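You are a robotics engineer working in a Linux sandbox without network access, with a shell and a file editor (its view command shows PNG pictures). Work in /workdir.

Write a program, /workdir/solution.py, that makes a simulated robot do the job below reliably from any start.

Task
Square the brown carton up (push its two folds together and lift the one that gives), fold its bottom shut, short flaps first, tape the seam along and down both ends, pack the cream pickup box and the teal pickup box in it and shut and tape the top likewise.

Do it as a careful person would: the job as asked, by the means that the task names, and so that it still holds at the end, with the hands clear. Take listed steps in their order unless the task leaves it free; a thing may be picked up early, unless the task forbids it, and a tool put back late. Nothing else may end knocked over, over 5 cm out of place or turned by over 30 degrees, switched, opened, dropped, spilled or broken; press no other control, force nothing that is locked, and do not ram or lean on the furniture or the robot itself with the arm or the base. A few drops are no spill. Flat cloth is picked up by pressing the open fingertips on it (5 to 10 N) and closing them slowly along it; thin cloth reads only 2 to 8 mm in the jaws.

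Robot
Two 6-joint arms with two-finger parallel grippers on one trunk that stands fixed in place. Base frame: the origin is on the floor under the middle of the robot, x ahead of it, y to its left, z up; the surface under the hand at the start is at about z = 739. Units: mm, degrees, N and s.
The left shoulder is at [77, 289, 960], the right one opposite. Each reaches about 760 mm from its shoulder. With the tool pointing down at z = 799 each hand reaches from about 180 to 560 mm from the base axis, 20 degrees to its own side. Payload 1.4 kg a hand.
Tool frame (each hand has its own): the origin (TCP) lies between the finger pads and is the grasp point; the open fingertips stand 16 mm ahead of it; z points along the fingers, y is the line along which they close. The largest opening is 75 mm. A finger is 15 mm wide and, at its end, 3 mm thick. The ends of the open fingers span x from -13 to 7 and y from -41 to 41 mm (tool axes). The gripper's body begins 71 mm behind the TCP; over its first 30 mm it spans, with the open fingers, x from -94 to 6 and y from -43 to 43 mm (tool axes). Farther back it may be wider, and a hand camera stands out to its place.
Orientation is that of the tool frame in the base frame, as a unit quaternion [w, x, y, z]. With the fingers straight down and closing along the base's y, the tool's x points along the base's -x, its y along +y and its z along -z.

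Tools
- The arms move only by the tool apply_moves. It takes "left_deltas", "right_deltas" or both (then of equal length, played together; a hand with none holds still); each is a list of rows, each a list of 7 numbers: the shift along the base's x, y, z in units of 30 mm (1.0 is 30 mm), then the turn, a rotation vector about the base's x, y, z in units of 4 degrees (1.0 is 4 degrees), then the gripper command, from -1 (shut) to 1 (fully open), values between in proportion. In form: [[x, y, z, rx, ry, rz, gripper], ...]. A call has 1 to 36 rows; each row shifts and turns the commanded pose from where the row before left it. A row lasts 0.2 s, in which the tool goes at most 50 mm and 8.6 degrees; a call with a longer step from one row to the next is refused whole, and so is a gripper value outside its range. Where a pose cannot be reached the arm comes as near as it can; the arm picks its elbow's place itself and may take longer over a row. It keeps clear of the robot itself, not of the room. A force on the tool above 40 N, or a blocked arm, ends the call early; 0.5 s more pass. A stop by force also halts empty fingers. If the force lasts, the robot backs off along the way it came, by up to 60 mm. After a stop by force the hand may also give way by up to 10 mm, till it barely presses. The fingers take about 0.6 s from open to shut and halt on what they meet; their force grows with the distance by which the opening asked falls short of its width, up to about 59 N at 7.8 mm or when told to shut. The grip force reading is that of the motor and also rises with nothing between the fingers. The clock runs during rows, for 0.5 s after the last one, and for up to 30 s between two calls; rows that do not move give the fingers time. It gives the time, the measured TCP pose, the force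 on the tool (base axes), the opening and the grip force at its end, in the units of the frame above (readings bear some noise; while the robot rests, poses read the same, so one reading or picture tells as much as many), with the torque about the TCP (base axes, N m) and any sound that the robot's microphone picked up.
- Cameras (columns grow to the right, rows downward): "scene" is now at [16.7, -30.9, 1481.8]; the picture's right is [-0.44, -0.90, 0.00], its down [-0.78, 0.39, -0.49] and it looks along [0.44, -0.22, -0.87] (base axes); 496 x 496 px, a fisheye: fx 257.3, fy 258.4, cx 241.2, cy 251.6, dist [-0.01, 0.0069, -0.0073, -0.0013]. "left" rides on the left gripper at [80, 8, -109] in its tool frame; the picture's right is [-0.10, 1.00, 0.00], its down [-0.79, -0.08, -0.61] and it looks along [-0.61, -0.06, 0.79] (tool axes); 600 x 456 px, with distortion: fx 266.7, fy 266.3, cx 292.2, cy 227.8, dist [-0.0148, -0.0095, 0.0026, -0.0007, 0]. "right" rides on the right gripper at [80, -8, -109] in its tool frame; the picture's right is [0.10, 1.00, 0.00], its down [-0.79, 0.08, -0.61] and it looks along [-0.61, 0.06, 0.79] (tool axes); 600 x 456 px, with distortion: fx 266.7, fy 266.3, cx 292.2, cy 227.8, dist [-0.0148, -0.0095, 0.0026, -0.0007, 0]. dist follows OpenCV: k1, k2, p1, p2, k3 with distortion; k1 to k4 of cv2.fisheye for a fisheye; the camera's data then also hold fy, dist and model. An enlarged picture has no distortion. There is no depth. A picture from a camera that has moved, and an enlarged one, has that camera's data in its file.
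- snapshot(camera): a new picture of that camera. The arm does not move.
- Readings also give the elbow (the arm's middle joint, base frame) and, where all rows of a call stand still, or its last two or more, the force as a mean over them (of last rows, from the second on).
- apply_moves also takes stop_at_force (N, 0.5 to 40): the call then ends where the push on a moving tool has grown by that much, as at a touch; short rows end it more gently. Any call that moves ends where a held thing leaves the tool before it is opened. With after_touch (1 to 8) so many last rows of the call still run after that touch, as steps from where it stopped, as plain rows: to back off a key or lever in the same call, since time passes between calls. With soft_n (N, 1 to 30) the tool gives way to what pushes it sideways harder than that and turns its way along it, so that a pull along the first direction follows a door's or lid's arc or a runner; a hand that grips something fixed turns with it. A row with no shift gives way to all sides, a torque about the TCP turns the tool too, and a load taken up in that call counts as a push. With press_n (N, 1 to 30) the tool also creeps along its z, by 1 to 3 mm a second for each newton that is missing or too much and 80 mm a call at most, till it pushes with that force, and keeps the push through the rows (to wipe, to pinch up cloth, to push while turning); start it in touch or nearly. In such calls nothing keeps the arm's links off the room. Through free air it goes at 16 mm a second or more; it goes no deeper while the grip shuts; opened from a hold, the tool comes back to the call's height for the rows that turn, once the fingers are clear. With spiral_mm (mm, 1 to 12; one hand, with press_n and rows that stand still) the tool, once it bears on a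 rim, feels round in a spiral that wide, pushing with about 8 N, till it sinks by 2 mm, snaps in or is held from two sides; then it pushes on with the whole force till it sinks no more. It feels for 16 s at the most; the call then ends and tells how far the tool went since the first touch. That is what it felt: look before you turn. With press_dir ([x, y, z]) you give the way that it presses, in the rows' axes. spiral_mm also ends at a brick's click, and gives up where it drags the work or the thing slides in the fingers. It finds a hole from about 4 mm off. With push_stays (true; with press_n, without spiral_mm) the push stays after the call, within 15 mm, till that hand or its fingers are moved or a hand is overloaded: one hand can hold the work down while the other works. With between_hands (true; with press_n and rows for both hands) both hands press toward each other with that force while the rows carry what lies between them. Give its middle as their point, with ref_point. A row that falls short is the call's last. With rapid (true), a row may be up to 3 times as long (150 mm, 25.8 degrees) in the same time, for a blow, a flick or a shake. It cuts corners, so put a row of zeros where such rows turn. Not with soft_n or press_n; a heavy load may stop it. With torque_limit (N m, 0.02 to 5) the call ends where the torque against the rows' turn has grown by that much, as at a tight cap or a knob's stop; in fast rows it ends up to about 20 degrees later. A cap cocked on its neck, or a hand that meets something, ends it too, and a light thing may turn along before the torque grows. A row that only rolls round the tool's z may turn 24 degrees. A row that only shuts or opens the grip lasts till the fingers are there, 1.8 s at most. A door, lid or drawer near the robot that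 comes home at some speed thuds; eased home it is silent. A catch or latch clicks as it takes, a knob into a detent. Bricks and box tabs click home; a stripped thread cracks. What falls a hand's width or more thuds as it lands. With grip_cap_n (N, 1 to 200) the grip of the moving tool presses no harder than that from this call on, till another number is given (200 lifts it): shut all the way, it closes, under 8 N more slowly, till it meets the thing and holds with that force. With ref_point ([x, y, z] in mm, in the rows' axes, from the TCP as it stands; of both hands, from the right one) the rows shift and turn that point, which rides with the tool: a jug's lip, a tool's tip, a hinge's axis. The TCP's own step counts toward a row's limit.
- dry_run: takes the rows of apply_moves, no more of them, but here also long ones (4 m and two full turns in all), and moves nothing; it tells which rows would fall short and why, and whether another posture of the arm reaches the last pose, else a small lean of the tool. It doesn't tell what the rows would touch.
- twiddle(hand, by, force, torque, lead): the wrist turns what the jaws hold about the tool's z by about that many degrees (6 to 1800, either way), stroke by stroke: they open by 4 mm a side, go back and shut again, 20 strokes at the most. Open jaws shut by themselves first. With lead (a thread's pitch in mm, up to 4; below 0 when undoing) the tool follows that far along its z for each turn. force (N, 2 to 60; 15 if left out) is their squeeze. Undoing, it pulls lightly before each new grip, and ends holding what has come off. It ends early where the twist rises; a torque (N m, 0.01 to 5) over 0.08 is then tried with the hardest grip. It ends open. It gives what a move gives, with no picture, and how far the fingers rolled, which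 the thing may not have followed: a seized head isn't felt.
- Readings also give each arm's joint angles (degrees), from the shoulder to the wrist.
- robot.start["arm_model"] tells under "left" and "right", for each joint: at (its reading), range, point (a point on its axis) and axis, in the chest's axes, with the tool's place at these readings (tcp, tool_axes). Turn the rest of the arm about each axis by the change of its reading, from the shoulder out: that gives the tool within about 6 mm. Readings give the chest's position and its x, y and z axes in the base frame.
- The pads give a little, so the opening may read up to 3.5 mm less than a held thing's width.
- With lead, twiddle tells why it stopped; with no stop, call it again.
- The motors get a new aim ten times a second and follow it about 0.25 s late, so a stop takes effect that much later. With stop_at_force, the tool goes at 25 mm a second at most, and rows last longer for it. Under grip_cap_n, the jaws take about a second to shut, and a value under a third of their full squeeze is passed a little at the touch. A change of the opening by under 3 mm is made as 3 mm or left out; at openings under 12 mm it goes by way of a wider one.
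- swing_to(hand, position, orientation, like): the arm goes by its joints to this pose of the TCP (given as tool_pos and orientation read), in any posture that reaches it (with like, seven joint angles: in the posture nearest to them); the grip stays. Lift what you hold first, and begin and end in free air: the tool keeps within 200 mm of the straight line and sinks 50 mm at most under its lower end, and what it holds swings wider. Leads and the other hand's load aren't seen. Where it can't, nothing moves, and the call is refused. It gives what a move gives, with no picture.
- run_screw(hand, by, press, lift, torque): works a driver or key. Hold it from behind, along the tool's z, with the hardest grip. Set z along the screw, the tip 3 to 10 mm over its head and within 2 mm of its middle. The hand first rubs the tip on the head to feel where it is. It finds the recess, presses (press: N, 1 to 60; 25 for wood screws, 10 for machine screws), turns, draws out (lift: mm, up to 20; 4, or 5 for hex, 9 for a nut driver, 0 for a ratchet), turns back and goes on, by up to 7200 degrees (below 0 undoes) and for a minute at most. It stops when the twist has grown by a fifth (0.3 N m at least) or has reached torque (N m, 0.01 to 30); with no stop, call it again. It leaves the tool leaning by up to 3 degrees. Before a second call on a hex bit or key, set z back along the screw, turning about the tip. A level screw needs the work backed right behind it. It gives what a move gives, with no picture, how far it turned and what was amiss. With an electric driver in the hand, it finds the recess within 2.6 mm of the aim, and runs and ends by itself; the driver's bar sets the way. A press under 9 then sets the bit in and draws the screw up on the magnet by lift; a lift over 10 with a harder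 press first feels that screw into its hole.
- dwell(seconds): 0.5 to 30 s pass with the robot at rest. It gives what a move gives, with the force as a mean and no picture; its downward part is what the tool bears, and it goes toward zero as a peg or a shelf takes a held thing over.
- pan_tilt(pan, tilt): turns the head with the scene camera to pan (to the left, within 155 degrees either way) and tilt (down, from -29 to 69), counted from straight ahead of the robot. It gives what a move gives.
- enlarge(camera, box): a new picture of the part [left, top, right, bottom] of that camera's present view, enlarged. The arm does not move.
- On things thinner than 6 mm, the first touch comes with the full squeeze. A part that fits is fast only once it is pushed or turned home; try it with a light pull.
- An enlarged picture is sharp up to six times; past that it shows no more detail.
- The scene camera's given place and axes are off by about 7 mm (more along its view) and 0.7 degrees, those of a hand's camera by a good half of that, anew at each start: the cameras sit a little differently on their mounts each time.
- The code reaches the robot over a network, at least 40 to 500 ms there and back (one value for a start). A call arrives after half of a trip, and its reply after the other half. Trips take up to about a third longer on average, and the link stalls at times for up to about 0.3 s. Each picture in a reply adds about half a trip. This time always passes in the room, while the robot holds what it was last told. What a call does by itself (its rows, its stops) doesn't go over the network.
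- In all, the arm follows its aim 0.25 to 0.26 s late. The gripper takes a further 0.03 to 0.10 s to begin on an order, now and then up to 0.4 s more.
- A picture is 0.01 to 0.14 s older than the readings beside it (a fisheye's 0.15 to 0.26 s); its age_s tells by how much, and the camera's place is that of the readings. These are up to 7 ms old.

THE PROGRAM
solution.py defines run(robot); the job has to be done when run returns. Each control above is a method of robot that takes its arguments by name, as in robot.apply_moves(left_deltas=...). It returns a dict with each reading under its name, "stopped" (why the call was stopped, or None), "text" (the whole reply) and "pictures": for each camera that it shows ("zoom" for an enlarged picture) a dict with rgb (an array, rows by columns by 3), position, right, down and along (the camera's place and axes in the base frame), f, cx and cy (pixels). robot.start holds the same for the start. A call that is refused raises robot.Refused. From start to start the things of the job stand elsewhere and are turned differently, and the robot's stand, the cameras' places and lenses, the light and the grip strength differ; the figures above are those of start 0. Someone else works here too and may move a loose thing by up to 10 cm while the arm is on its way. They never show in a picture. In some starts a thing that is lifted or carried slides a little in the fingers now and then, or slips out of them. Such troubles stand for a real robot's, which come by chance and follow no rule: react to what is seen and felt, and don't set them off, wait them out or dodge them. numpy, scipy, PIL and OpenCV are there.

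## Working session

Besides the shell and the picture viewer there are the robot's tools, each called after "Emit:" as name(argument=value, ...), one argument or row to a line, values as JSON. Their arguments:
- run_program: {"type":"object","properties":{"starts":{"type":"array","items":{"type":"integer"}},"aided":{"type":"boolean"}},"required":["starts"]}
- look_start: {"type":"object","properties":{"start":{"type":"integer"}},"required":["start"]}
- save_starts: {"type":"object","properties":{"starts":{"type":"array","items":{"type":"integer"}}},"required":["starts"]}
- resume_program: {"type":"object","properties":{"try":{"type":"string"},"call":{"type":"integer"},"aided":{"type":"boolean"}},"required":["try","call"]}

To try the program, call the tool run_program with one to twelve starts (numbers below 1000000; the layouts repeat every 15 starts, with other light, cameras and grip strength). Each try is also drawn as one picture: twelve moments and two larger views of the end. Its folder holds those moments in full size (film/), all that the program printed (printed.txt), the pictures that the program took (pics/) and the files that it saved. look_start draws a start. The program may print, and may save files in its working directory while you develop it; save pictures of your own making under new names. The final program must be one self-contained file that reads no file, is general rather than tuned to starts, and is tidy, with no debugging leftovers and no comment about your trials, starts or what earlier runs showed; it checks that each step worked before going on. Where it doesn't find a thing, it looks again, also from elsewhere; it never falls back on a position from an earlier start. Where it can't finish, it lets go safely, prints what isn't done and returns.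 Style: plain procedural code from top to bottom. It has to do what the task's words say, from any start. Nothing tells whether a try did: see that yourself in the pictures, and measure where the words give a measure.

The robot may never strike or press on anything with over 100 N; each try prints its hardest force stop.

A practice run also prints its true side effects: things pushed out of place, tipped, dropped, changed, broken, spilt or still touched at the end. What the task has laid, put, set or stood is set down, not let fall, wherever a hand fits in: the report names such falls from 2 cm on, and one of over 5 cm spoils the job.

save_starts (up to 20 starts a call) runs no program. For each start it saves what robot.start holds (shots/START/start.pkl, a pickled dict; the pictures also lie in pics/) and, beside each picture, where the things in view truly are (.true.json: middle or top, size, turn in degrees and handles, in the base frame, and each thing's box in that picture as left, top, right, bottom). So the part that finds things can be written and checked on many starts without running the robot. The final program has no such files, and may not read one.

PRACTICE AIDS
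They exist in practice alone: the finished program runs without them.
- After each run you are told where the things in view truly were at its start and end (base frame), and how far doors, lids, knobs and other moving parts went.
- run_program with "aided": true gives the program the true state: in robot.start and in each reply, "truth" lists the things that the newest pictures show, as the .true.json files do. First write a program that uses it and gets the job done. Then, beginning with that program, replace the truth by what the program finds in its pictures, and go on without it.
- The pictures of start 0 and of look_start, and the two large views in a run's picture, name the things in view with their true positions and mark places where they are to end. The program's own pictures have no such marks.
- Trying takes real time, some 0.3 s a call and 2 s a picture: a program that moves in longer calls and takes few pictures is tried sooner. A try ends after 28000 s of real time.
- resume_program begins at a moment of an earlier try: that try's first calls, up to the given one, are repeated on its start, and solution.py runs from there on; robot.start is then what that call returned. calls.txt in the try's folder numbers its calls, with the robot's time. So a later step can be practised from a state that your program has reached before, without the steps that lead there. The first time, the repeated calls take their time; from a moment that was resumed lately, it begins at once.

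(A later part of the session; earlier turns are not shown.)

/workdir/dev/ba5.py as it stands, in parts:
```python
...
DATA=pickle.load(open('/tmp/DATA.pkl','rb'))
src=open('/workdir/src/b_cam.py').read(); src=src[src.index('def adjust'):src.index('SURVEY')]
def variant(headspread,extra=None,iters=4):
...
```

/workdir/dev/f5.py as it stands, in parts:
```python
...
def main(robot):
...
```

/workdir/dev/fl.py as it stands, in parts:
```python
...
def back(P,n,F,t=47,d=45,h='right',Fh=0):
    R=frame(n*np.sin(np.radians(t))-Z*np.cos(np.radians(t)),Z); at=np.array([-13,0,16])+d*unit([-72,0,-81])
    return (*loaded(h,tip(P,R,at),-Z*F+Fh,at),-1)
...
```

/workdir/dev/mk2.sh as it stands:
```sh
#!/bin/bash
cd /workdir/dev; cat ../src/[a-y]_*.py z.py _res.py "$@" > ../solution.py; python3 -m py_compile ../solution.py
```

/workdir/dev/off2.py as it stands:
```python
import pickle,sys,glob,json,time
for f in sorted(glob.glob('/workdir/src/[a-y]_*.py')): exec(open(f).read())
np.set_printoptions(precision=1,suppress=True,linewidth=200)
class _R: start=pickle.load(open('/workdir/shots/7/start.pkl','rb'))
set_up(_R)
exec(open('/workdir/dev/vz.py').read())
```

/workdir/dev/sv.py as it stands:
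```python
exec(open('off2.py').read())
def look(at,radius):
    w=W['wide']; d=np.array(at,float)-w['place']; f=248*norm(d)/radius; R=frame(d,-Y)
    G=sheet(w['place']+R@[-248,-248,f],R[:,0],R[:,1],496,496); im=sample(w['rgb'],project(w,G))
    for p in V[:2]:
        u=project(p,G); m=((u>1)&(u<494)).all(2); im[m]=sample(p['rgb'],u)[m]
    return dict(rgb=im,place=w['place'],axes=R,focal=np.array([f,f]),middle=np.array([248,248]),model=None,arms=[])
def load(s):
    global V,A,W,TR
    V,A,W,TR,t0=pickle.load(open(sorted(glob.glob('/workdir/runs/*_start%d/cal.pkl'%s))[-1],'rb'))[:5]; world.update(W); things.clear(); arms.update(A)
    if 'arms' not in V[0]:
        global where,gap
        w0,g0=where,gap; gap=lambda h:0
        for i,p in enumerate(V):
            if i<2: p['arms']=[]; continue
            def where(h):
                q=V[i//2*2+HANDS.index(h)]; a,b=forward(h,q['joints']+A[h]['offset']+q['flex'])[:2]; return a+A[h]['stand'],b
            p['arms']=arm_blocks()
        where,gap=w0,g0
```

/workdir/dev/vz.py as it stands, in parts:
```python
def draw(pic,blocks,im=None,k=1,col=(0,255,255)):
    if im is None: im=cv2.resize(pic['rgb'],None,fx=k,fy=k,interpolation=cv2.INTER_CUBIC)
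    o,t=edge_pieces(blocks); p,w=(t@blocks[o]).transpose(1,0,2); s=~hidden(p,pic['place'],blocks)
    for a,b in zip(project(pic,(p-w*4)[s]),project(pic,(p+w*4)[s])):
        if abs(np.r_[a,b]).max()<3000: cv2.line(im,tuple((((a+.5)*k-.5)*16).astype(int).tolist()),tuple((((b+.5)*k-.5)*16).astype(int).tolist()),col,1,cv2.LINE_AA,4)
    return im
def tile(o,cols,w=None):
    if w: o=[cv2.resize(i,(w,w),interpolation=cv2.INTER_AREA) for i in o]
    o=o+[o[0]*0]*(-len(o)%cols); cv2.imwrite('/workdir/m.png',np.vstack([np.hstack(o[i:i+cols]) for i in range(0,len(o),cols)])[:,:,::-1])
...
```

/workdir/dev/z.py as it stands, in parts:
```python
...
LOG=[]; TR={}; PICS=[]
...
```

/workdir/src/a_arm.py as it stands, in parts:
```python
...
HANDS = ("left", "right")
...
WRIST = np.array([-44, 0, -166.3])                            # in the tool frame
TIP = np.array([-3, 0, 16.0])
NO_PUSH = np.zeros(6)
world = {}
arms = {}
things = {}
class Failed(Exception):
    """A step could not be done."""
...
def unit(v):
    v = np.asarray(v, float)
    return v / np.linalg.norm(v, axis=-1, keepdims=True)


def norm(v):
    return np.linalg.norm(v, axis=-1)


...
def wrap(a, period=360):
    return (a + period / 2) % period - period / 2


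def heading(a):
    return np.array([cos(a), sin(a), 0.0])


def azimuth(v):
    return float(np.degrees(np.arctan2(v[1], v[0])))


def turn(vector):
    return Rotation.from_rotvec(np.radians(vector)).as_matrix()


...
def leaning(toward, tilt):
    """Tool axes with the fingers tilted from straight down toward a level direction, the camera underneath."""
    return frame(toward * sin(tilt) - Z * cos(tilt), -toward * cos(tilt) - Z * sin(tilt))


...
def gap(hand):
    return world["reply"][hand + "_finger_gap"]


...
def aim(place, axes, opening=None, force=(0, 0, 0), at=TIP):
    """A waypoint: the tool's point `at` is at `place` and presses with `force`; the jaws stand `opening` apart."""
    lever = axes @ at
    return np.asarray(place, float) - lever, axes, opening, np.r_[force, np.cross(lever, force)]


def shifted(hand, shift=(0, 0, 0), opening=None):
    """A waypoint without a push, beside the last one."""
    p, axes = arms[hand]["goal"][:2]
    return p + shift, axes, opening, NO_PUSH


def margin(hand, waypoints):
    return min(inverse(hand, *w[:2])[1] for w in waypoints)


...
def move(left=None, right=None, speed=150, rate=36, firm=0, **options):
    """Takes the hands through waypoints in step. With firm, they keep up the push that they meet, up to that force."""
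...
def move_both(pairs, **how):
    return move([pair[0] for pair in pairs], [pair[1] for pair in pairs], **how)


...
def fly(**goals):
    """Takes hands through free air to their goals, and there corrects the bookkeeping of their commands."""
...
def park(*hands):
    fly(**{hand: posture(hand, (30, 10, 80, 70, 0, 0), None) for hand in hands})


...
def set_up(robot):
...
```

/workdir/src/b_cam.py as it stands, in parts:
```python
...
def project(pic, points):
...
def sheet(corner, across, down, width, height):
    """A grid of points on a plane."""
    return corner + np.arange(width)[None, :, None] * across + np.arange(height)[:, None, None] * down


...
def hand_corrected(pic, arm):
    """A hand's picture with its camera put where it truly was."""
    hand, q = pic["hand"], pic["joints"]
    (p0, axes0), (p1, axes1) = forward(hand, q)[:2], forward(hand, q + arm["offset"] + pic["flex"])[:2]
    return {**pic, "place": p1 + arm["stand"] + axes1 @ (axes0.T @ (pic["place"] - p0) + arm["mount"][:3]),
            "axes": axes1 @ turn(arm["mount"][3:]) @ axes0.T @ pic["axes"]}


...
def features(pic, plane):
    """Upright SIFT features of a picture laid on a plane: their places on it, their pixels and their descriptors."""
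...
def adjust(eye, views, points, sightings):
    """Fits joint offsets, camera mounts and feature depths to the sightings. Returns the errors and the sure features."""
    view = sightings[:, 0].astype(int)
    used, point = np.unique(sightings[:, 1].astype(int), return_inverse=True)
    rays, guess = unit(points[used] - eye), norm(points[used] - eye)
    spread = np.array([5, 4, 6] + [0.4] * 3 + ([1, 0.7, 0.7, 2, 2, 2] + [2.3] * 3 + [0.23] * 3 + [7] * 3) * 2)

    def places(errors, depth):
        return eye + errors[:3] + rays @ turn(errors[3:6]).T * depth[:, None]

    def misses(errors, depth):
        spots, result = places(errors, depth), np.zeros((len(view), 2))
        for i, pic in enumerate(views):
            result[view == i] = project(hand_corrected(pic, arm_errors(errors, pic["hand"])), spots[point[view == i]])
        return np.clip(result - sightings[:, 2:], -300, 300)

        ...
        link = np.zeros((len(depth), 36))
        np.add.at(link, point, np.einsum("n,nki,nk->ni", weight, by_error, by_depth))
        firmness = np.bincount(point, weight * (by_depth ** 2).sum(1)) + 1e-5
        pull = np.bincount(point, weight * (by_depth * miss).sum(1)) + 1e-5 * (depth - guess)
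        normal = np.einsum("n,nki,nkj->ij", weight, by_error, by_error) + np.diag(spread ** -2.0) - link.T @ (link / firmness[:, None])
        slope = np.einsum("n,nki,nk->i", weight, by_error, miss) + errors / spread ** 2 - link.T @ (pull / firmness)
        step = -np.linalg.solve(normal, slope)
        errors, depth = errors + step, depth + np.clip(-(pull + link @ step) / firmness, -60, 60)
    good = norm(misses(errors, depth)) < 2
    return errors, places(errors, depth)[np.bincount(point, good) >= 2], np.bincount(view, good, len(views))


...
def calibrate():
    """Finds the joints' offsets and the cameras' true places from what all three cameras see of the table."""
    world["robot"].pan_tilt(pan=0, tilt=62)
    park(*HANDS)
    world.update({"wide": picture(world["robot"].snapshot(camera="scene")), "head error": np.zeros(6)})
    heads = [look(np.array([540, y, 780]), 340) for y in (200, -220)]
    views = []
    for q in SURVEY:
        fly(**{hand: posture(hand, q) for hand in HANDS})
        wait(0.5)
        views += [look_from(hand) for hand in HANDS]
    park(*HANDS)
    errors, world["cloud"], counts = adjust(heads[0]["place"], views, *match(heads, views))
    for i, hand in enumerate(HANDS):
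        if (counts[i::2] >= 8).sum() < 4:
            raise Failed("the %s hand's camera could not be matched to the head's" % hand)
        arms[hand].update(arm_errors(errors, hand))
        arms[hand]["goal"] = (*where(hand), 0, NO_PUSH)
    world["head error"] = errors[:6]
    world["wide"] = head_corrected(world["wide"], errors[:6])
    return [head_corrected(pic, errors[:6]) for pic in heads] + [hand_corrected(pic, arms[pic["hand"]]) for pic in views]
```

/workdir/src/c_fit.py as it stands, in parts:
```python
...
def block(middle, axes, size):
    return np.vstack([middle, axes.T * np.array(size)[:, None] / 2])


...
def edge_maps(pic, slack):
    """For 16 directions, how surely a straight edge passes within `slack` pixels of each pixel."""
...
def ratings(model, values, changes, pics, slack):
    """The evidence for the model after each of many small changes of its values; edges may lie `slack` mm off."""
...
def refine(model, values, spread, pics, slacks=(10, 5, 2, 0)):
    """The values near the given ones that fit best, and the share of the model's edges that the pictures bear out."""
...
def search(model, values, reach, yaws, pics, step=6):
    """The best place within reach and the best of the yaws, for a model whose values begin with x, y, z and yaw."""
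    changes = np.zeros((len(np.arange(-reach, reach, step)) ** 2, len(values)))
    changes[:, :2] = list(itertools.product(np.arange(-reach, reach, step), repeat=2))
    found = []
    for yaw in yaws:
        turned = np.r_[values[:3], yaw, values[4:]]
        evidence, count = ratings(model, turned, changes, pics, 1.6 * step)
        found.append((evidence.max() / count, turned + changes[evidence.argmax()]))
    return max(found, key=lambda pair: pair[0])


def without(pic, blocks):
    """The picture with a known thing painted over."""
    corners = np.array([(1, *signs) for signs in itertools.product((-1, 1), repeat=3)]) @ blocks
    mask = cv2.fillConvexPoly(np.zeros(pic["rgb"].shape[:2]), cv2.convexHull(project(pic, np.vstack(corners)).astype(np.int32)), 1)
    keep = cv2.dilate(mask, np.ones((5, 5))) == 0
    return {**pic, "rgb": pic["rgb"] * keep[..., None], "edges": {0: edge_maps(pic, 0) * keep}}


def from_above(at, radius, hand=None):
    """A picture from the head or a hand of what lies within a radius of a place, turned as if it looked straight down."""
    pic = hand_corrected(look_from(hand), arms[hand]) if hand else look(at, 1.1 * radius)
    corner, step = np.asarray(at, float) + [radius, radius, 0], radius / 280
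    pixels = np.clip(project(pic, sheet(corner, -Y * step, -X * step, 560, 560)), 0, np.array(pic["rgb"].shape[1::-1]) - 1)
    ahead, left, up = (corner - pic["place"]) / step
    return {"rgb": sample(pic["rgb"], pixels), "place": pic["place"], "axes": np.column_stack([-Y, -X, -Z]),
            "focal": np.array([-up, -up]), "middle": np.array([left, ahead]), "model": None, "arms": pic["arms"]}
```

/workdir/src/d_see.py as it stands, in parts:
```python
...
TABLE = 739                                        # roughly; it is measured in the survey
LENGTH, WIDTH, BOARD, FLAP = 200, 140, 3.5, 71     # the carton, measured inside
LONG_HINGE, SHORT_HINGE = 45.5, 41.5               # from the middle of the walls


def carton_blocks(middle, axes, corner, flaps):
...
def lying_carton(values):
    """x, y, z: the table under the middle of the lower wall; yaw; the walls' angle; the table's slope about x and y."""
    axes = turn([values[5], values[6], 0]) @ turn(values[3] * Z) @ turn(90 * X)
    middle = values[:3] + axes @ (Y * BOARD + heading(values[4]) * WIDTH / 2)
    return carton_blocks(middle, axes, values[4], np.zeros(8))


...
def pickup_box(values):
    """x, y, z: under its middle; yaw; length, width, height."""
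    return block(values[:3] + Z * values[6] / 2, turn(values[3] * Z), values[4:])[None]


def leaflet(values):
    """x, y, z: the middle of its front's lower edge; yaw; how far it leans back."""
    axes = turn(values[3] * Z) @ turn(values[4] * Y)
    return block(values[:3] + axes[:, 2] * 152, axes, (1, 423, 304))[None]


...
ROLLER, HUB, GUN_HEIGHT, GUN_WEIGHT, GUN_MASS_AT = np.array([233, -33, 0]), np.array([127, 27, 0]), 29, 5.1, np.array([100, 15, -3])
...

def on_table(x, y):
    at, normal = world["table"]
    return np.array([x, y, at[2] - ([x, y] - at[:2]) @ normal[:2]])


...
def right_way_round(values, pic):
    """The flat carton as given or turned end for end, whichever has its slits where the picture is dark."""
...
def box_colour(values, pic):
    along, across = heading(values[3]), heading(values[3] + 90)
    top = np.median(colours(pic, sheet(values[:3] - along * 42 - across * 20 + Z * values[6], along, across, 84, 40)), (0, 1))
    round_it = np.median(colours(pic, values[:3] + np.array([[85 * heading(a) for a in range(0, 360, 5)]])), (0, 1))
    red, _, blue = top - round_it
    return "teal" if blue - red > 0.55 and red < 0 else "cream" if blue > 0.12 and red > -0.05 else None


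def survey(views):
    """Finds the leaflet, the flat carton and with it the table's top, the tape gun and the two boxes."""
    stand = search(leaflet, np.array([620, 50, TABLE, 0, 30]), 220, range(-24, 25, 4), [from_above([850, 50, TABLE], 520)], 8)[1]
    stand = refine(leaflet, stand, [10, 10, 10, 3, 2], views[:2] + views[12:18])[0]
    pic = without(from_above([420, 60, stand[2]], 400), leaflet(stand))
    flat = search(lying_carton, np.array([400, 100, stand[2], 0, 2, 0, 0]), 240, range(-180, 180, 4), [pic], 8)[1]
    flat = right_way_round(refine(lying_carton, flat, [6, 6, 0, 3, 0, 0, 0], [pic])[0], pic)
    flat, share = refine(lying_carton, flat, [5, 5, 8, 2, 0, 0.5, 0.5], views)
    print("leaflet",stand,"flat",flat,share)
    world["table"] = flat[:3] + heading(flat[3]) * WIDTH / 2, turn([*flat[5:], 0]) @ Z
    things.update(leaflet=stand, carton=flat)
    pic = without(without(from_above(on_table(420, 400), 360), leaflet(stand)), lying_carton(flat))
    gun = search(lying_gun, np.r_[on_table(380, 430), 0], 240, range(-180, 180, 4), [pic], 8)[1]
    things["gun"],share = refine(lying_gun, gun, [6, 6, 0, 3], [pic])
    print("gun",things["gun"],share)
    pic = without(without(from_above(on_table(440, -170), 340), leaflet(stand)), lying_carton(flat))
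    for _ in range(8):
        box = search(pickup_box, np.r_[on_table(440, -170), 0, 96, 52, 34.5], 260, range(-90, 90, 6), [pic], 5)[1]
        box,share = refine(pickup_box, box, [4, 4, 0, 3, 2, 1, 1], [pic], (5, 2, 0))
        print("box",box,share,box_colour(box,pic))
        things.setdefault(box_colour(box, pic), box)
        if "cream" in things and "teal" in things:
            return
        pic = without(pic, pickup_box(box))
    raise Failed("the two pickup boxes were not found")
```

```bash
cd /workdir; python3 - <<'E'
s=open('src/c_fit.py').read()
a=s.index('def without('); b=s.index('def from_above')
s=s[:a]+'''def corners(blocks):
    return np.vstack(np.array([(1, *signs) for signs in itertools.product((-1, 1), repeat=3)]) @ blocks)


def outline(pic, points, border):
    """The part of a picture that points span, with a border in mm."""
    mask = cv2.fillConvexPoly(np.ones(pic["rgb"].shape[:2], np.uint8), cv2.convexHull(project(pic, points).astype(np.int32)), 0)
    return cv2.distanceTransform(mask, cv2.DIST_L2, 5) <= border * pic["focal"][0] / ((points[0] - pic["place"]) @ pic["axes"][:, 2])


def without(pic, *known):
    """The picture without the edges of known things."""
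    return {**pic, "edges": {0: edge_maps(pic, 0) * ~np.any([outline(pic, corners(blocks), 3) for blocks in known], 0)}}


'''+s[b:]
open('src/c_fit.py','w').write(s)
s=open('src/d_see.py').read()
s=s[:s.index('def survey')]
s=s.replace('''    at, normal = world["table"]
    return np.array([x, y, at[2] - ([x, y] - at[:2]) @ normal[:2]])''','''    """The point of the table's top under a place."""
    return np.array([place[0], place[1], world["table"] @ [place[0], place[1], 1]])''').replace("def on_table(x, y)","def on_table(place)")
s+='''def find_boxes(pic, level):
    for _ in range(8):
        box = search(pickup_box, np.array([440, -170, level, 0, 96, 52, 34.5]), 260, range(-90, 90, 6), [pic], 5)
        box, share = refine(pickup_box, box, [4, 4, 0, 3, 2, 1, 1], [pic], (5, 2, 0))
        if share > 0.35 and box_colour(box, pic):
            things.setdefault(box_colour(box, pic), box)
        if all(name in things for name in BOXES):
            return
        pic = without(pic, pickup_box(box))
    raise Failed("the two pickup boxes were not found")


def survey(views):
    """Finds the leaflet, the flat carton, the tape gun and the two boxes, and from them the table's top."""
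    things.clear()
    stand = search(leaflet, np.array([620, 50, TABLE, 0, 30]), 220, range(-24, 25, 4), [from_above([850, 50, TABLE], 520)], 8)
    stand = things["leaflet"] = refine(leaflet, stand, [10, 10, 10, 3, 2], views[:2] + views[12:18])[0]
    pic = without(from_above([420, 60, TABLE], 400), leaflet(stand))
    flat = search(lying_carton, np.array([400, 100, TABLE, 0, 2]), 240, range(-180, 180, 4), [pic], 8)
    flat = right_way_round(refine(lying_carton, flat, [6, 6, 6, 3, 0], [pic])[0], pic)
    flat = things["carton"] = refine(lying_carton, flat, [6, 5, 8, 2, 0], views)[0]
    pic = without(from_above([420, 400, flat[2]], 360), leaflet(stand), lying_carton(flat))
    gun = search(lying_gun, np.array([380, 430, flat[2], 0]), 240, range(-180, 180, 4), [pic], 8)
    things["gun"], share = refine(lying_gun, gun, [6, 6, 0, 3], [pic])
    if share < 0.35:
        raise Failed("the tape gun was not found")
    find_boxes(without(from_above([440, -170, flat[2]], 340), leaflet(stand), lying_carton(flat)), flat[2])
    for name, model in (("gun", lying_gun), *zip(BOXES, [pickup_box] * 2)):
        closer, share = refine(model, things[name], [3, 3, 4, 1, 1, 1, 0.5][:len(things[name])], views, (5, 2, 0))
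        if share > 0.3:
            things[name] = closer
    feet = np.array([values[:3] for values in things.values() if abs(values[2] - flat[2]) < 9])
    world["table"] = np.linalg.lstsq(np.r_[feet * [1, 1, 0] + Z, [120 * X, 120 * Y]], np.r_[feet[:, 2], 0, 0], rcond=None)[0]
    world["middle"] = np.clip(stand[0] + stand[1] * np.tan(np.radians(stand[3])) - 190, 350, 410)


def sight(model, values, spread, hand=None):
    """Fits a model to new pictures, both where it is expected and wherever it may have been moved to."""
    points = corners(model(values))
    middle = points.mean(0)
    pics = [from_above(middle, norm(points - middle).max() + 90, camera) for camera in {None, hand}]
    stayed = refine(model, values, spread, pics)
    moved = search(model, values, 120, values[3] + np.arange(-45, 46, 5), pics)
    if norm(moved[:2] - stayed[0][:2]) < 6 and abs(moved[3] - stayed[0][3]) < 4:
        return stayed
    return max(stayed, refine(model, moved, spread, pics), key=lambda fit: fit[1])


def measure(name, model, spread, least, hand=None):
    """Brings a thing's values up to date."""
    for _ in range(2):
        values, share = sight(model, things[name], spread, hand)
        if share >= least:
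            things[name] = np.r_[values[:2], values[2] + on_table(values)[2] - on_table(things[name])[2], values[3:]]
            return things[name]
        park(*[h for h in HANDS if not arms[h]["goal"][3].any()])
    raise Failed("the %s was lost from sight" % name)


'''
s=s.replace("LONG_HINGE, SHORT_HINGE = 45.5, 41.5               # from the middle of the walls\n","LONG_HINGE, SHORT_HINGE = 45.5, 41.5               # from the middle of the walls\nBOXES = (\"cream box\", \"teal box\")\n").replace('return "teal" if','return "teal box" if').replace('else "cream" if','else "cream box" if')
s=s.replace('''the walls' angle; the table's slope about x and y."""
    axes = turn([values[5], values[6], 0]) @ turn''','''the walls' angle."""
    axes = turn''')
open('src/d_see.py','w').write(s)
s=open('src/c_fit.py').read().replace("return max(found, key=lambda pair: pair[0])","return max(found, key=lambda pair: pair[0])[1]"); open('src/c_fit.py','w').write(s)
s=open('src/b_cam.py').read().replace('errors, world["cloud"], counts','errors, counts').replace("    return errors, places(errors, depth)[np.bincount(point, good) >= 2], np.bincount(view, good, len(views))","    return errors, np.bincount(view, norm(misses(errors, depth)) < 2, len(views))").replace("    good = norm(misses(errors, depth)) < 2\n","").replace("Returns the errors and the sure features.","Also counts each view's good ones.")
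open('src/b_cam.py','w').write(s)
s=open('src/a_arm.py').read().replace("TIP = np.array([-3, 0, 16.0])","TIP, TCP = np.array([-3, 0, 16.0]), np.zeros(3)"); open('src/a_arm.py','w').write(s)
E
cat > src/e_take.py <<'E'
# ---------------------------------------------------------------- taking and putting down the boxes and the gun

def raised(waypoint, height, opening=None):
    return waypoint[0] + Z * height, waypoint[1], opening, NO_PUSH


def take(name, model, hand, grasp, opening, widths, squeeze):
    """Grips a thing on the table at grasp(its values), after a last look from close by."""
    for _ in range(6):
        before = things[name]
        fly(**{hand: raised(grasp(before), 85, opening)})
        values = measure(name, model, [4, 4, 3, 3, 0, 0, 0][:len(before)], 0.3, hand)
        if norm(where(hand)[0] - raised(grasp(values), 85)[0]) > 20 or abs(values[3] - before[3]) > 8:
            continue
        move(**{hand: raised(grasp(values), 45)})
        move(**{hand: grasp(values)}, speed=70)
        if where(hand)[0][2] < grasp(values)[0][2] + 5:
            move(**{hand: [shifted(hand, opening=0)] * 8}, grip_cap_n=squeeze)
            if widths[0] < gap(hand) < widths[1]:
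                return
        move(**{hand: [shifted(hand, opening=opening)] * 3 + [raised(grasp(values), 85)]})
    raise Failed("the %s could not be gripped" % name)


def let_go(hand, place, opening):
    """Lowers what a hand holds till it stands, and draws the open hand up."""
    move(**{hand: raised(place, 12)}, speed=90)
    move(**{hand: raised(place, 0)}, speed=30)
    arms[hand]["load"] = 0, TCP
    move(**{hand: [raised(place, -1)] * 2 + [raised(place, -1, opening)] * 4 + [raised(place, 85)]})


def shift_thing(name, model, hand, grasp, goal, load, opening, widths, squeeze):
    """Carries a thing to another place on the table and sees that it is there."""
    for _ in range(3):
        take(name, model, hand, grasp, opening, widths, squeeze)
        arms[hand]["load"] = load
        height = 15 if name == "gun" else 45
        move(**{hand: [shifted(hand, Z * height), raised(grasp(goal), height)]}, speed=90)
        let_go(hand, grasp(goal), opening)
        things[name] = goal
        values = measure(name, model, [5, 5, 2, 4, 0, 0, 0][:len(goal)], 0.3, hand)
        if norm(corners(model(values)).mean(0) - corners(model(goal)).mean(0)) < 20 and abs(values[3] - goal[3]) < 10:
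            return
    raise Failed("the %s could not be put in its place" % name)


def box_grasp(values, tilt=0, ahead=0):
    """Across the box, with the camera toward the end that suits the right arm."""
    radial = azimuth(values[:3] - [60, -300, 0])
    along = heading(radial + wrap(values[3] - radial, 180))
    return aim(values[:3] - along * ahead + Z * (values[6] - 3), leaning(along, tilt), at=TCP)


def gun_grasp(values, backward=True):
    """On the handle, close to the roll; for taping, the camera is toward the roll."""
    along = heading(values[3])
    return aim(values[:3] + along * 48 + Z * (GUN_HEIGHT - 8), leaning(-along, -15), at=TCP) if backward else \
        aim(values[:3] + along * 35 + Z * (GUN_HEIGHT - 8), leaning(along, 28), at=TCP)


def gun_load(grasp):
    p, axes = grasp(np.zeros(4))[:2]
    return GUN_WEIGHT, axes.T @ (GUN_MASS_AT + Z * GUN_HEIGHT - p)


def shift_gun(goal):
    def grasp(values):
        return gun_grasp(values, backward)

    backward = min(margin("left", [raised(gun_grasp(values), h) for h in (0, 85)]) for values in (things["gun"], goal)) > 5
    shift_thing("gun", lying_gun, "left", grasp, goal, gun_load(grasp), 52, (17, 26), 200)


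# ---------------------------------------------------------------- making room

def bare_table(pic, own):
    """The part of a picture that shows bare table, going by the colour round the part `own`."""
    mix = np.array([[0.1, 0.1, 0.1], [1, -1, 0], [0, 1, -1]]).T
    fine, coarse = (np.log(rgb + 15.0) @ mix for rgb in (cv2.GaussianBlur(pic["rgb"], (0, 0), 1.2), cv2.medianBlur(pic["rgb"], 25)))
    usual = np.median(coarse[(cv2.dilate(own.astype(np.uint8), np.ones((41, 41))) > 0) & ~own], 0)
    return (norm(fine - coarse) < 0.08) & (norm(coarse - usual) < 0.16) | own


def free_place(name, model, needed, suits):
    """The nearest place for a thing that is bare, outside the needed areas and suits; where it lies, if that will do."""
    values = things[name]
    foot, middle = corners(model(values)) * [1, 1, 0] + Z * values[2], values[:3]
    pic = from_above(middle, 340)
    taken = np.any([outline(pic, area * [1, 1, 0] + Z * values[2], 0) for area in needed], 0)
    if suits(values) and not (taken & outline(pic, foot, 0)).any():
        return values
    taken |= ~bare_table(pic, outline(pic, np.r_[corners(model(values)), foot], 12))
    options = []
    for twist in range(-90, 91, 10):
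        shape = outline(pic, (foot - middle) @ turn(twist * Z).T + middle, 10).astype(np.float32)
        overlap = cv2.filter2D(taken.astype(np.float32), -1, shape)[::5, ::5]
        shifts = sheet(np.array([340, 340, 0]), -Y * 340 / 56, -X * 340 / 56, 112, 112)
        costs = norm(shifts) + abs(twist) + 2 * overlap
        options += [(cost, *shift, twist) for cost, shift in zip(costs[costs < 1000], shifts[costs < 1000])]
    for _, *shift, twist in sorted(options):
        goal = np.r_[on_table(middle + shift), values[3] + twist, values[4:]]
        if suits(goal):
            return goal
    raise Failed("there is no room to put the %s aside" % name)


def flat_middle(values):
    return values[:3] + heading(values[3]) * WIDTH / 2


def next_slide(values):
    """The flat carton's values along its next slide toward the place for squaring, and the line across which it is held."""
    rest = wrap(-90 - values[3])
    lines = [line for line in (0, 180, 90, -90) if abs(wrap(line - rest)) < 56]
    twist, line = max(((np.clip(rest, -48 - wrap(line - rest), 48 - wrap(line - rest)), line) for line in lines),
                      key=lambda option: option[0] * rest)
    way = (on_table([world["middle"], -15]) - flat_middle(values)) * (1 if twist == rest else 0.5)
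    return [np.r_[flat_middle(values) + s * way - heading(values[3] + s * twist) * WIDTH / 2, values[3] + s * twist, values[4]]
            for s in np.linspace(0, 1, 7)], line


def slide_grip(values, line, out=0, up=0, squeeze=0, down=0):
    """Both hands' fingertips at opposite edges of the flat carton."""
    across, half = heading(values[3] + line), (LENGTH + WIDTH) / 2 if line % 180 == 0 else LONG_HINGE + FLAP
    facing = unit(across - Y)
    return [aim(flat_middle(values) - side * across * (half + out) + Z * up, leaning(side * facing, tilt), 0,
                side * across * squeeze - Z * down, HEEL) for side, tilt in ((1, 20), (-1, 28))]


def make_room():
    """Moves the gun and the boxes out of the carton's way, and turns the gun so that it can be taken for taping."""
    needed, values = [corners(block([world["middle"], 70, 0], np.eye(3), (250, 590, 1))[None])], things["carton"]
    for _ in range(4):
        path, line = next_slide(values)
        needed += [corners(block(flat_middle(step), turn(step[3] * Z), (360, 253, 1))[None]) for step in path]
        needed += [corners(block(tip[0], np.eye(3), (50, 50, 1))[None]) for step in path[::6] for tip in slide_grip(step, line, 20)]
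        values = path[-1]
    world["gun's place"] = things["gun"]
    goal = free_place("gun", lying_gun, needed, lambda v: margin("left", [raised(gun_grasp(v), h) for h in (0, 150)]) > 8)
    if goal is not things["gun"]:
        shift_gun(goal)
        park("left")
    for name in sorted(BOXES, key=lambda box: things[box][1]):
        goal = free_place(name, pickup_box, needed, lambda v: v[0] > 235 and 180 < norm(v[:2] - [60, -300]) < 560)
        if goal is not things[name]:
            tilt = np.interp(max(norm(v[:2] - [60, -300]) for v in (goal, things[name])), [400, 600], [0, 35])
            shift_thing(name, pickup_box, "right", lambda v: box_grasp(v, tilt), goal, (BOX_WEIGHT, TCP), 75, (44, 58), BOX_SQUEEZE)
            park("right")


def slide_carton():
    """Slides the flat carton between the fingertips to the middle, with its folds to the left and right."""
    for _ in range(7):
        values = measure("carton", lying_carton, [8, 8, 0, 4, 0], 0.15)
        if abs(wrap(values[3] + 90)) < 7 and norm(flat_middle(values)[:2] - [world["middle"], -15]) < 22:
            return
        path, line = next_slide(values)
        fly(**dict(zip(HANDS, slide_grip(values, line, 18, 75))))
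        if norm(measure("carton", lying_carton, [3, 3, 0, 1, 0], 0.15)[:4] - values[:4]) > 8:
            continue
        move_both([slide_grip(values, line, 18, 15)])
        move_both([slide_grip(values, line, 18, 0, 0, 3), slide_grip(values, line, 0, 0, 3, 3), slide_grip(values, line, 0, 0, 7, 3)], speed=40)
        move_both([slide_grip(step, line, 0, 0, 7, 2) for step in path], speed=80)
        move_both([slide_grip(path[-1], line, 0, 0, 2, 1), slide_grip(path[-1], line, 15, 5), slide_grip(path[-1], line, 18, 75)], speed=100)
        things["carton"] = path[-1]
    raise Failed("the flat carton could not be slid to the middle")


E
sed -i 's/^TIP, TCP = .*/TCP, TIP, HEEL = np.array([[0, 0, 0], [-3, 0, 16], [-13, 0, 16.0]])   # the heel is the tip'"'"'s corner away from the camera/' src/a_arm.py
sed -i 's/^BOXES = .*/BOXES, BOX_WEIGHT, BOX_SQUEEZE = ("cream box", "teal box"), 1.2, 12/' src/d_see.py
cd dev; cat >> z.py <<'E'
_sight=sight
def sight(model,values,spread,hand=None):
    v,s=_sight(model,values,spread,hand); FITS.append((len(PICS)-1,model.__name__,v)); N=world.get('seen') or {}
    tr=' '.join('%s=%.0f'%(''.join(w[0] for w in k.split()),x['now']) for k,x in sorted(N.items()) if 'now' in x and abs(x['now'])>2.5 and k not in('back wall','right wall')) if 'carton' in model.__name__ else ''
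    PICS[-1]['fit']=(model.__name__,v); LINES.append('t%.0f #%d %s %s %.2f %s'%(world['reply']['time'],len(PICS)-1,model.__name__[:9],' '.join('%.0f'%x for x in v),s,tr)); return v,s
FITS=[]; LINES=[]
_look_from=look_from
def look_from(hand):
    p=_look_from(hand)
    if 'table' in world: PICS.append({**hand_corrected(p,arms[hand]),'time':world['reply']['time'],'by':hand})
    return p
import builtins
def print(*a,end='\n'): LINES.append(' '.join(str(x) for x in a))
def run(robot):
    try: main(robot)
    except Exception as e: LINES.append(traceback.format_exc()[-700:] if not isinstance(e,Failed) else 'FAILED %s'%e); builtins.print(LINES[-1][-200:])
    finally:
        for p in PICS: p.pop('edges',0)
        pickle.dump(LOG,open('log2.pkl','wb')); pickle.dump(PICS,open('pics.pkl','wb')); open('lines.txt','w').write('\n'.join(LINES)+'\n')
E
sed -i 's/for camera in {None, hand}\]/for camera in dict.fromkeys((hand, None))]/' ../src/d_see.py
cat > t2.py <<'E'
exec(open('sv.py').read())
o=[]
def shift_gun(g): print('gun',things['gun'],g); things['gun']=g
def shift_thing(n,m,h,gr,g,*a): print(n,things[n][:4],g[:4],[round(margin(h,[raised(gr(v),k) for k in(0,85)])) for v in (things[n],g)]); things[n]=g
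park=lambda *a:0
_b=bare_table
def bare_table(p,own):
    m=_b(p,own); im=p['rgb'].copy(); im[~m]=im[~m]//2+[0,0,120]; o.append((p,im)); return m
R=[]
for s in map(int,sys.argv[1:]):
    load(s); survey(V); print(s,world['table']*[1000,1000,1],world['middle']); o.clear(); make_room()
    for p,im in o:
        for n,m in (('gun',lying_gun),*zip(BOXES,[pickup_box]*2)): draw(p,m(things[n]),im)
        R.append(im)
tile(R,4,330)
E
python3 t2.py 7 0 1 2
```

```text
7 [ -1.8  -4.9 731.2] 356.1769488654386
gun [315.4 487.5 728.  -28.9] [333.6 505.7 728.1 -28.9]
teal box [ 360.7 -224.4  731.2  -57.7] [ 318.2 -303.3  732.1  -57.7] [41, 43]
cream box [ 239.1 -199.3  732.1  -35.6] [ 239.1 -278.3  732.1  -35.6] [30, 27]
0 [ -2.8  -3.4 739. ] 350.0
gun [319.6 389.7 735.9  -4.2] [301.4 505.  736.5 -24.2]
cream box [ 261.8 -185.5  739.3    6.5] [ 261.8 -270.5  739.2    6.5] [41, 35]
1 [ -6.8   1.  743.1] 410.0
gun [340.4 395.5 740.9 -38.7] [498.2 468.3 740.2 -48.7]
2 [ -8.6   1.7 745.6] 410.0
gun [353.9 496.2 743.7   8.4] [384.2 520.5 743.1 -31.6]
cream box [ 410.6 -251.1  741.3   -9.9] [ 410.6 -293.6  741.6   -9.9] [32, 32]
teal box [ 465.  -114.8  742.3   -0.8] [ 598.6 -151.3  740.2   -0.8] [60, 37]
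```

View /workdir/m.png

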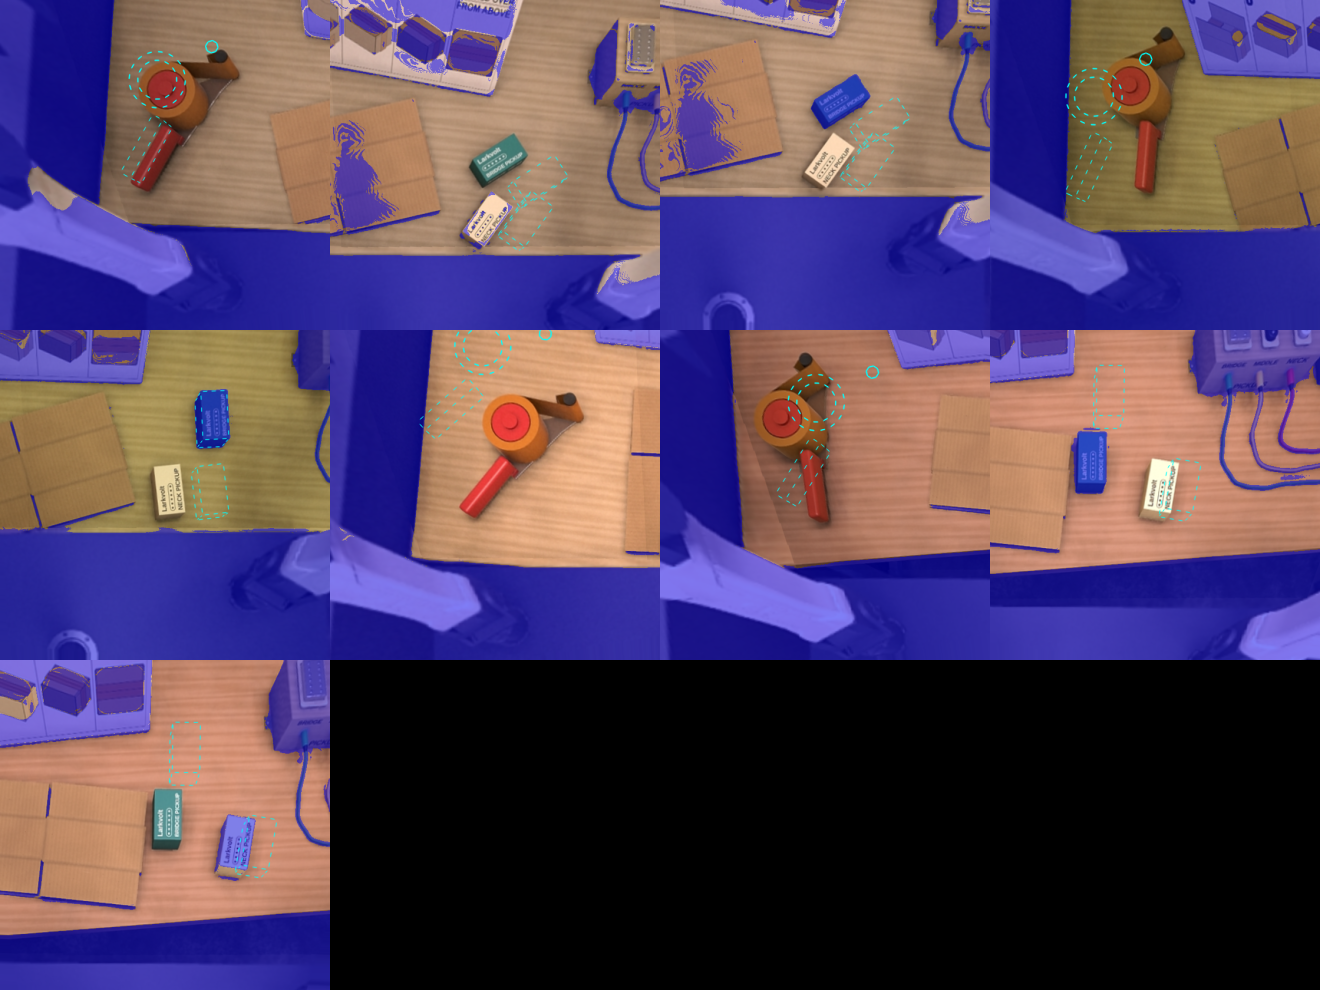

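```bash
cd /workdir/dev
python3 - <<'E'
exec(open('sv.py').read())
load(1); o=[W['wide']['rgb']]
d=[p['axes'][:,2]@unit([.5,.8,-.2]) for p in V[2:]]; i=np.argsort(d)[::-1]
tile(o+[V[2+k]['rgb'] for k in i[:2]],3,400); print([V[2+k]['place'] for k in i[:2]])
E
```

```text
[array([ 305.4, -221.6,  942.3]), array([ 344.2, -246.8, 1085.9])]
```

View /workdir/m.png

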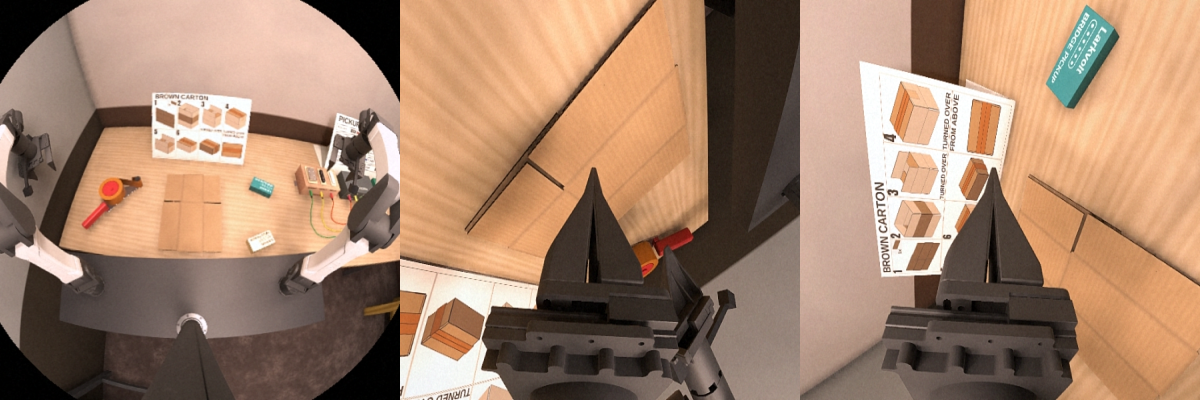

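```bash
cd /workdir/dev; python3 - <<'E'
exec(open('sv.py').read())
for s,ye,ya in ((1,540,-6),(7,580,-4)):
    load(s); zt=TR['cream pickup box']['foot_top_z'][0]; W['wide']['arms']=[]; P=[W['wide']]+V
    m=lambda v: block([500,v[0],v[1]],turn(v[2]*Z),(800,.4,.4))[None]
    e,sh=refine(m,[ye,zt-4,ya],[20,0,3],P,(20,10,5,2)); print(s,'edge',e,sh)
    G=np.array([(a,b,0) for a in range(-20,300,4) for b in range(-200,200,4)],float); r=[]
    for a in range(0,300,20):
        C=np.array([(i,b,0) for i in range(-10,10,4) for b in range(-60,60,3)],float); v=e+[a,110-a*1.1,0]
        ev,n=ratings(m,v,C,P,5); r.append((round(ev.max()/n,2),(v+C[ev.argmax()]-e)[:2]))
    print(sorted(r,key=lambda x:-x[0])[:3])
E
```

```text
1 edge [542.9 740.   -5.2] 0.44143311774971766
[(np.float64(0.49), array([ 14., 136.])), (np.float64(0.4), array([  6., 143.])), (np.float64(0.28), array([226., -75.]))]
7 edge [593.6 734.   -7.5] 0.344593837535014
[(np.float64(0.4), array([ 50., -16.])), (np.float64(0.36), array([ 18., 133.])), (np.float64(0.34), array([  2., 134.]))]
```

```bash
cd /workdir
python3 - <<'E'
s=open('src/a_arm.py').read().replace("(30, 10, 80, 70, 0, 0)","(12, 5, 88, 70, 0, 0)"); open('src/a_arm.py','w').write(s)
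s=open('src/e_take.py').read()
s=s.replace("def free_place(name, model, needed, suits):","def free_place(name, model, needed, elbow_room, suits):")
s=s.replace('''    taken |= ~bare_table(pic, outline(pic, np.r_[corners(model(values)), foot], 12))
''','''    covered = ~bare_table(pic, outline(pic, np.r_[corners(model(values)), foot], 12))
    shifts = sheet(np.array([340, 340, 0]), -Y * 340 / 56, -X * 340 / 56, 112, 112)
''')
s=s.replace('''middle, 10).astype(np.float32)
        overlap = cv2.filter2D(taken.astype(np.float32), -1, shape)[::5, ::5]
        shifts = sheet(np.array([340, 340, 0]), -Y * 340 / 56, -X * 340 / 56, 112, 112)
''','''middle, 10)
        overlap = sum(cv2.filter2D(np.float32(mask), -1, np.float32(part))[::5, ::5]
                      for mask, part in ((taken, shape), (covered, shape | outline(pic, middle[None], elbow_room))))
''')
s=s.replace('[world["middle"], 70, 0], np.eye(3), (250, 590, 1)','[world["middle"], 43, 0], np.eye(3), (240, 514, 1)').replace('lying_gun, needed, lambda','lying_gun, needed, 85, lambda').replace('pickup_box, needed, lambda','pickup_box, needed, 52, lambda')
open('src/e_take.py','w').write(s)
E
cd dev; python3 t2.py 7 0 1 2; cat > f6.py <<'E'
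def main(robot):
    set_up(robot); V=calibrate()
    pickle.dump((V,arms,{k:world[k] for k in('wide','head error','chest')},TR,None),open('cal.pkl','wb'))
    survey(V); print(things,world['table'],world['middle']); park(*HANDS); make_room(); slide_carton(); park(*HANDS)
E
./mk2.sh f6.py
```

```text
7 [ -1.8  -4.9 731.2] 356.1769488654386
teal box [ 360.7 -224.4  731.2  -57.7] [ 318.2 -303.3  732.1  -57.7] [41, 43]
cream box [ 239.1 -199.3  732.1  -35.6] [ 239.1 -260.1  732.   -35.6] [30, 27]
0 [ -2.8  -3.4 739. ] 350.0
gun [319.6 389.7 735.9  -4.2] [319.6 468.6 736.5 -34.2]
cream box [ 261.8 -185.5  739.3    6.5] [ 261.8 -258.3  739.1    6.5] [41, 36]
1 [ -6.8   1.  743.1] 410.0
gun [340.4 395.5 740.9 -38.7] [297.9 468.3 741.6 -28.7]
2 [ -8.6   1.7 745.6] 410.0
gun [353.9 496.2 743.7   8.4] [353.9 496.2 743.4 -31.6]
cream box [ 410.6 -251.1  741.3   -9.9] [ 410.6 -293.6  741.6   -9.9] [32, 32]
teal box [ 465.  -114.8  742.3   -0.8] [ 598.6 -151.3  740.2   -0.8] [60, 37]
```

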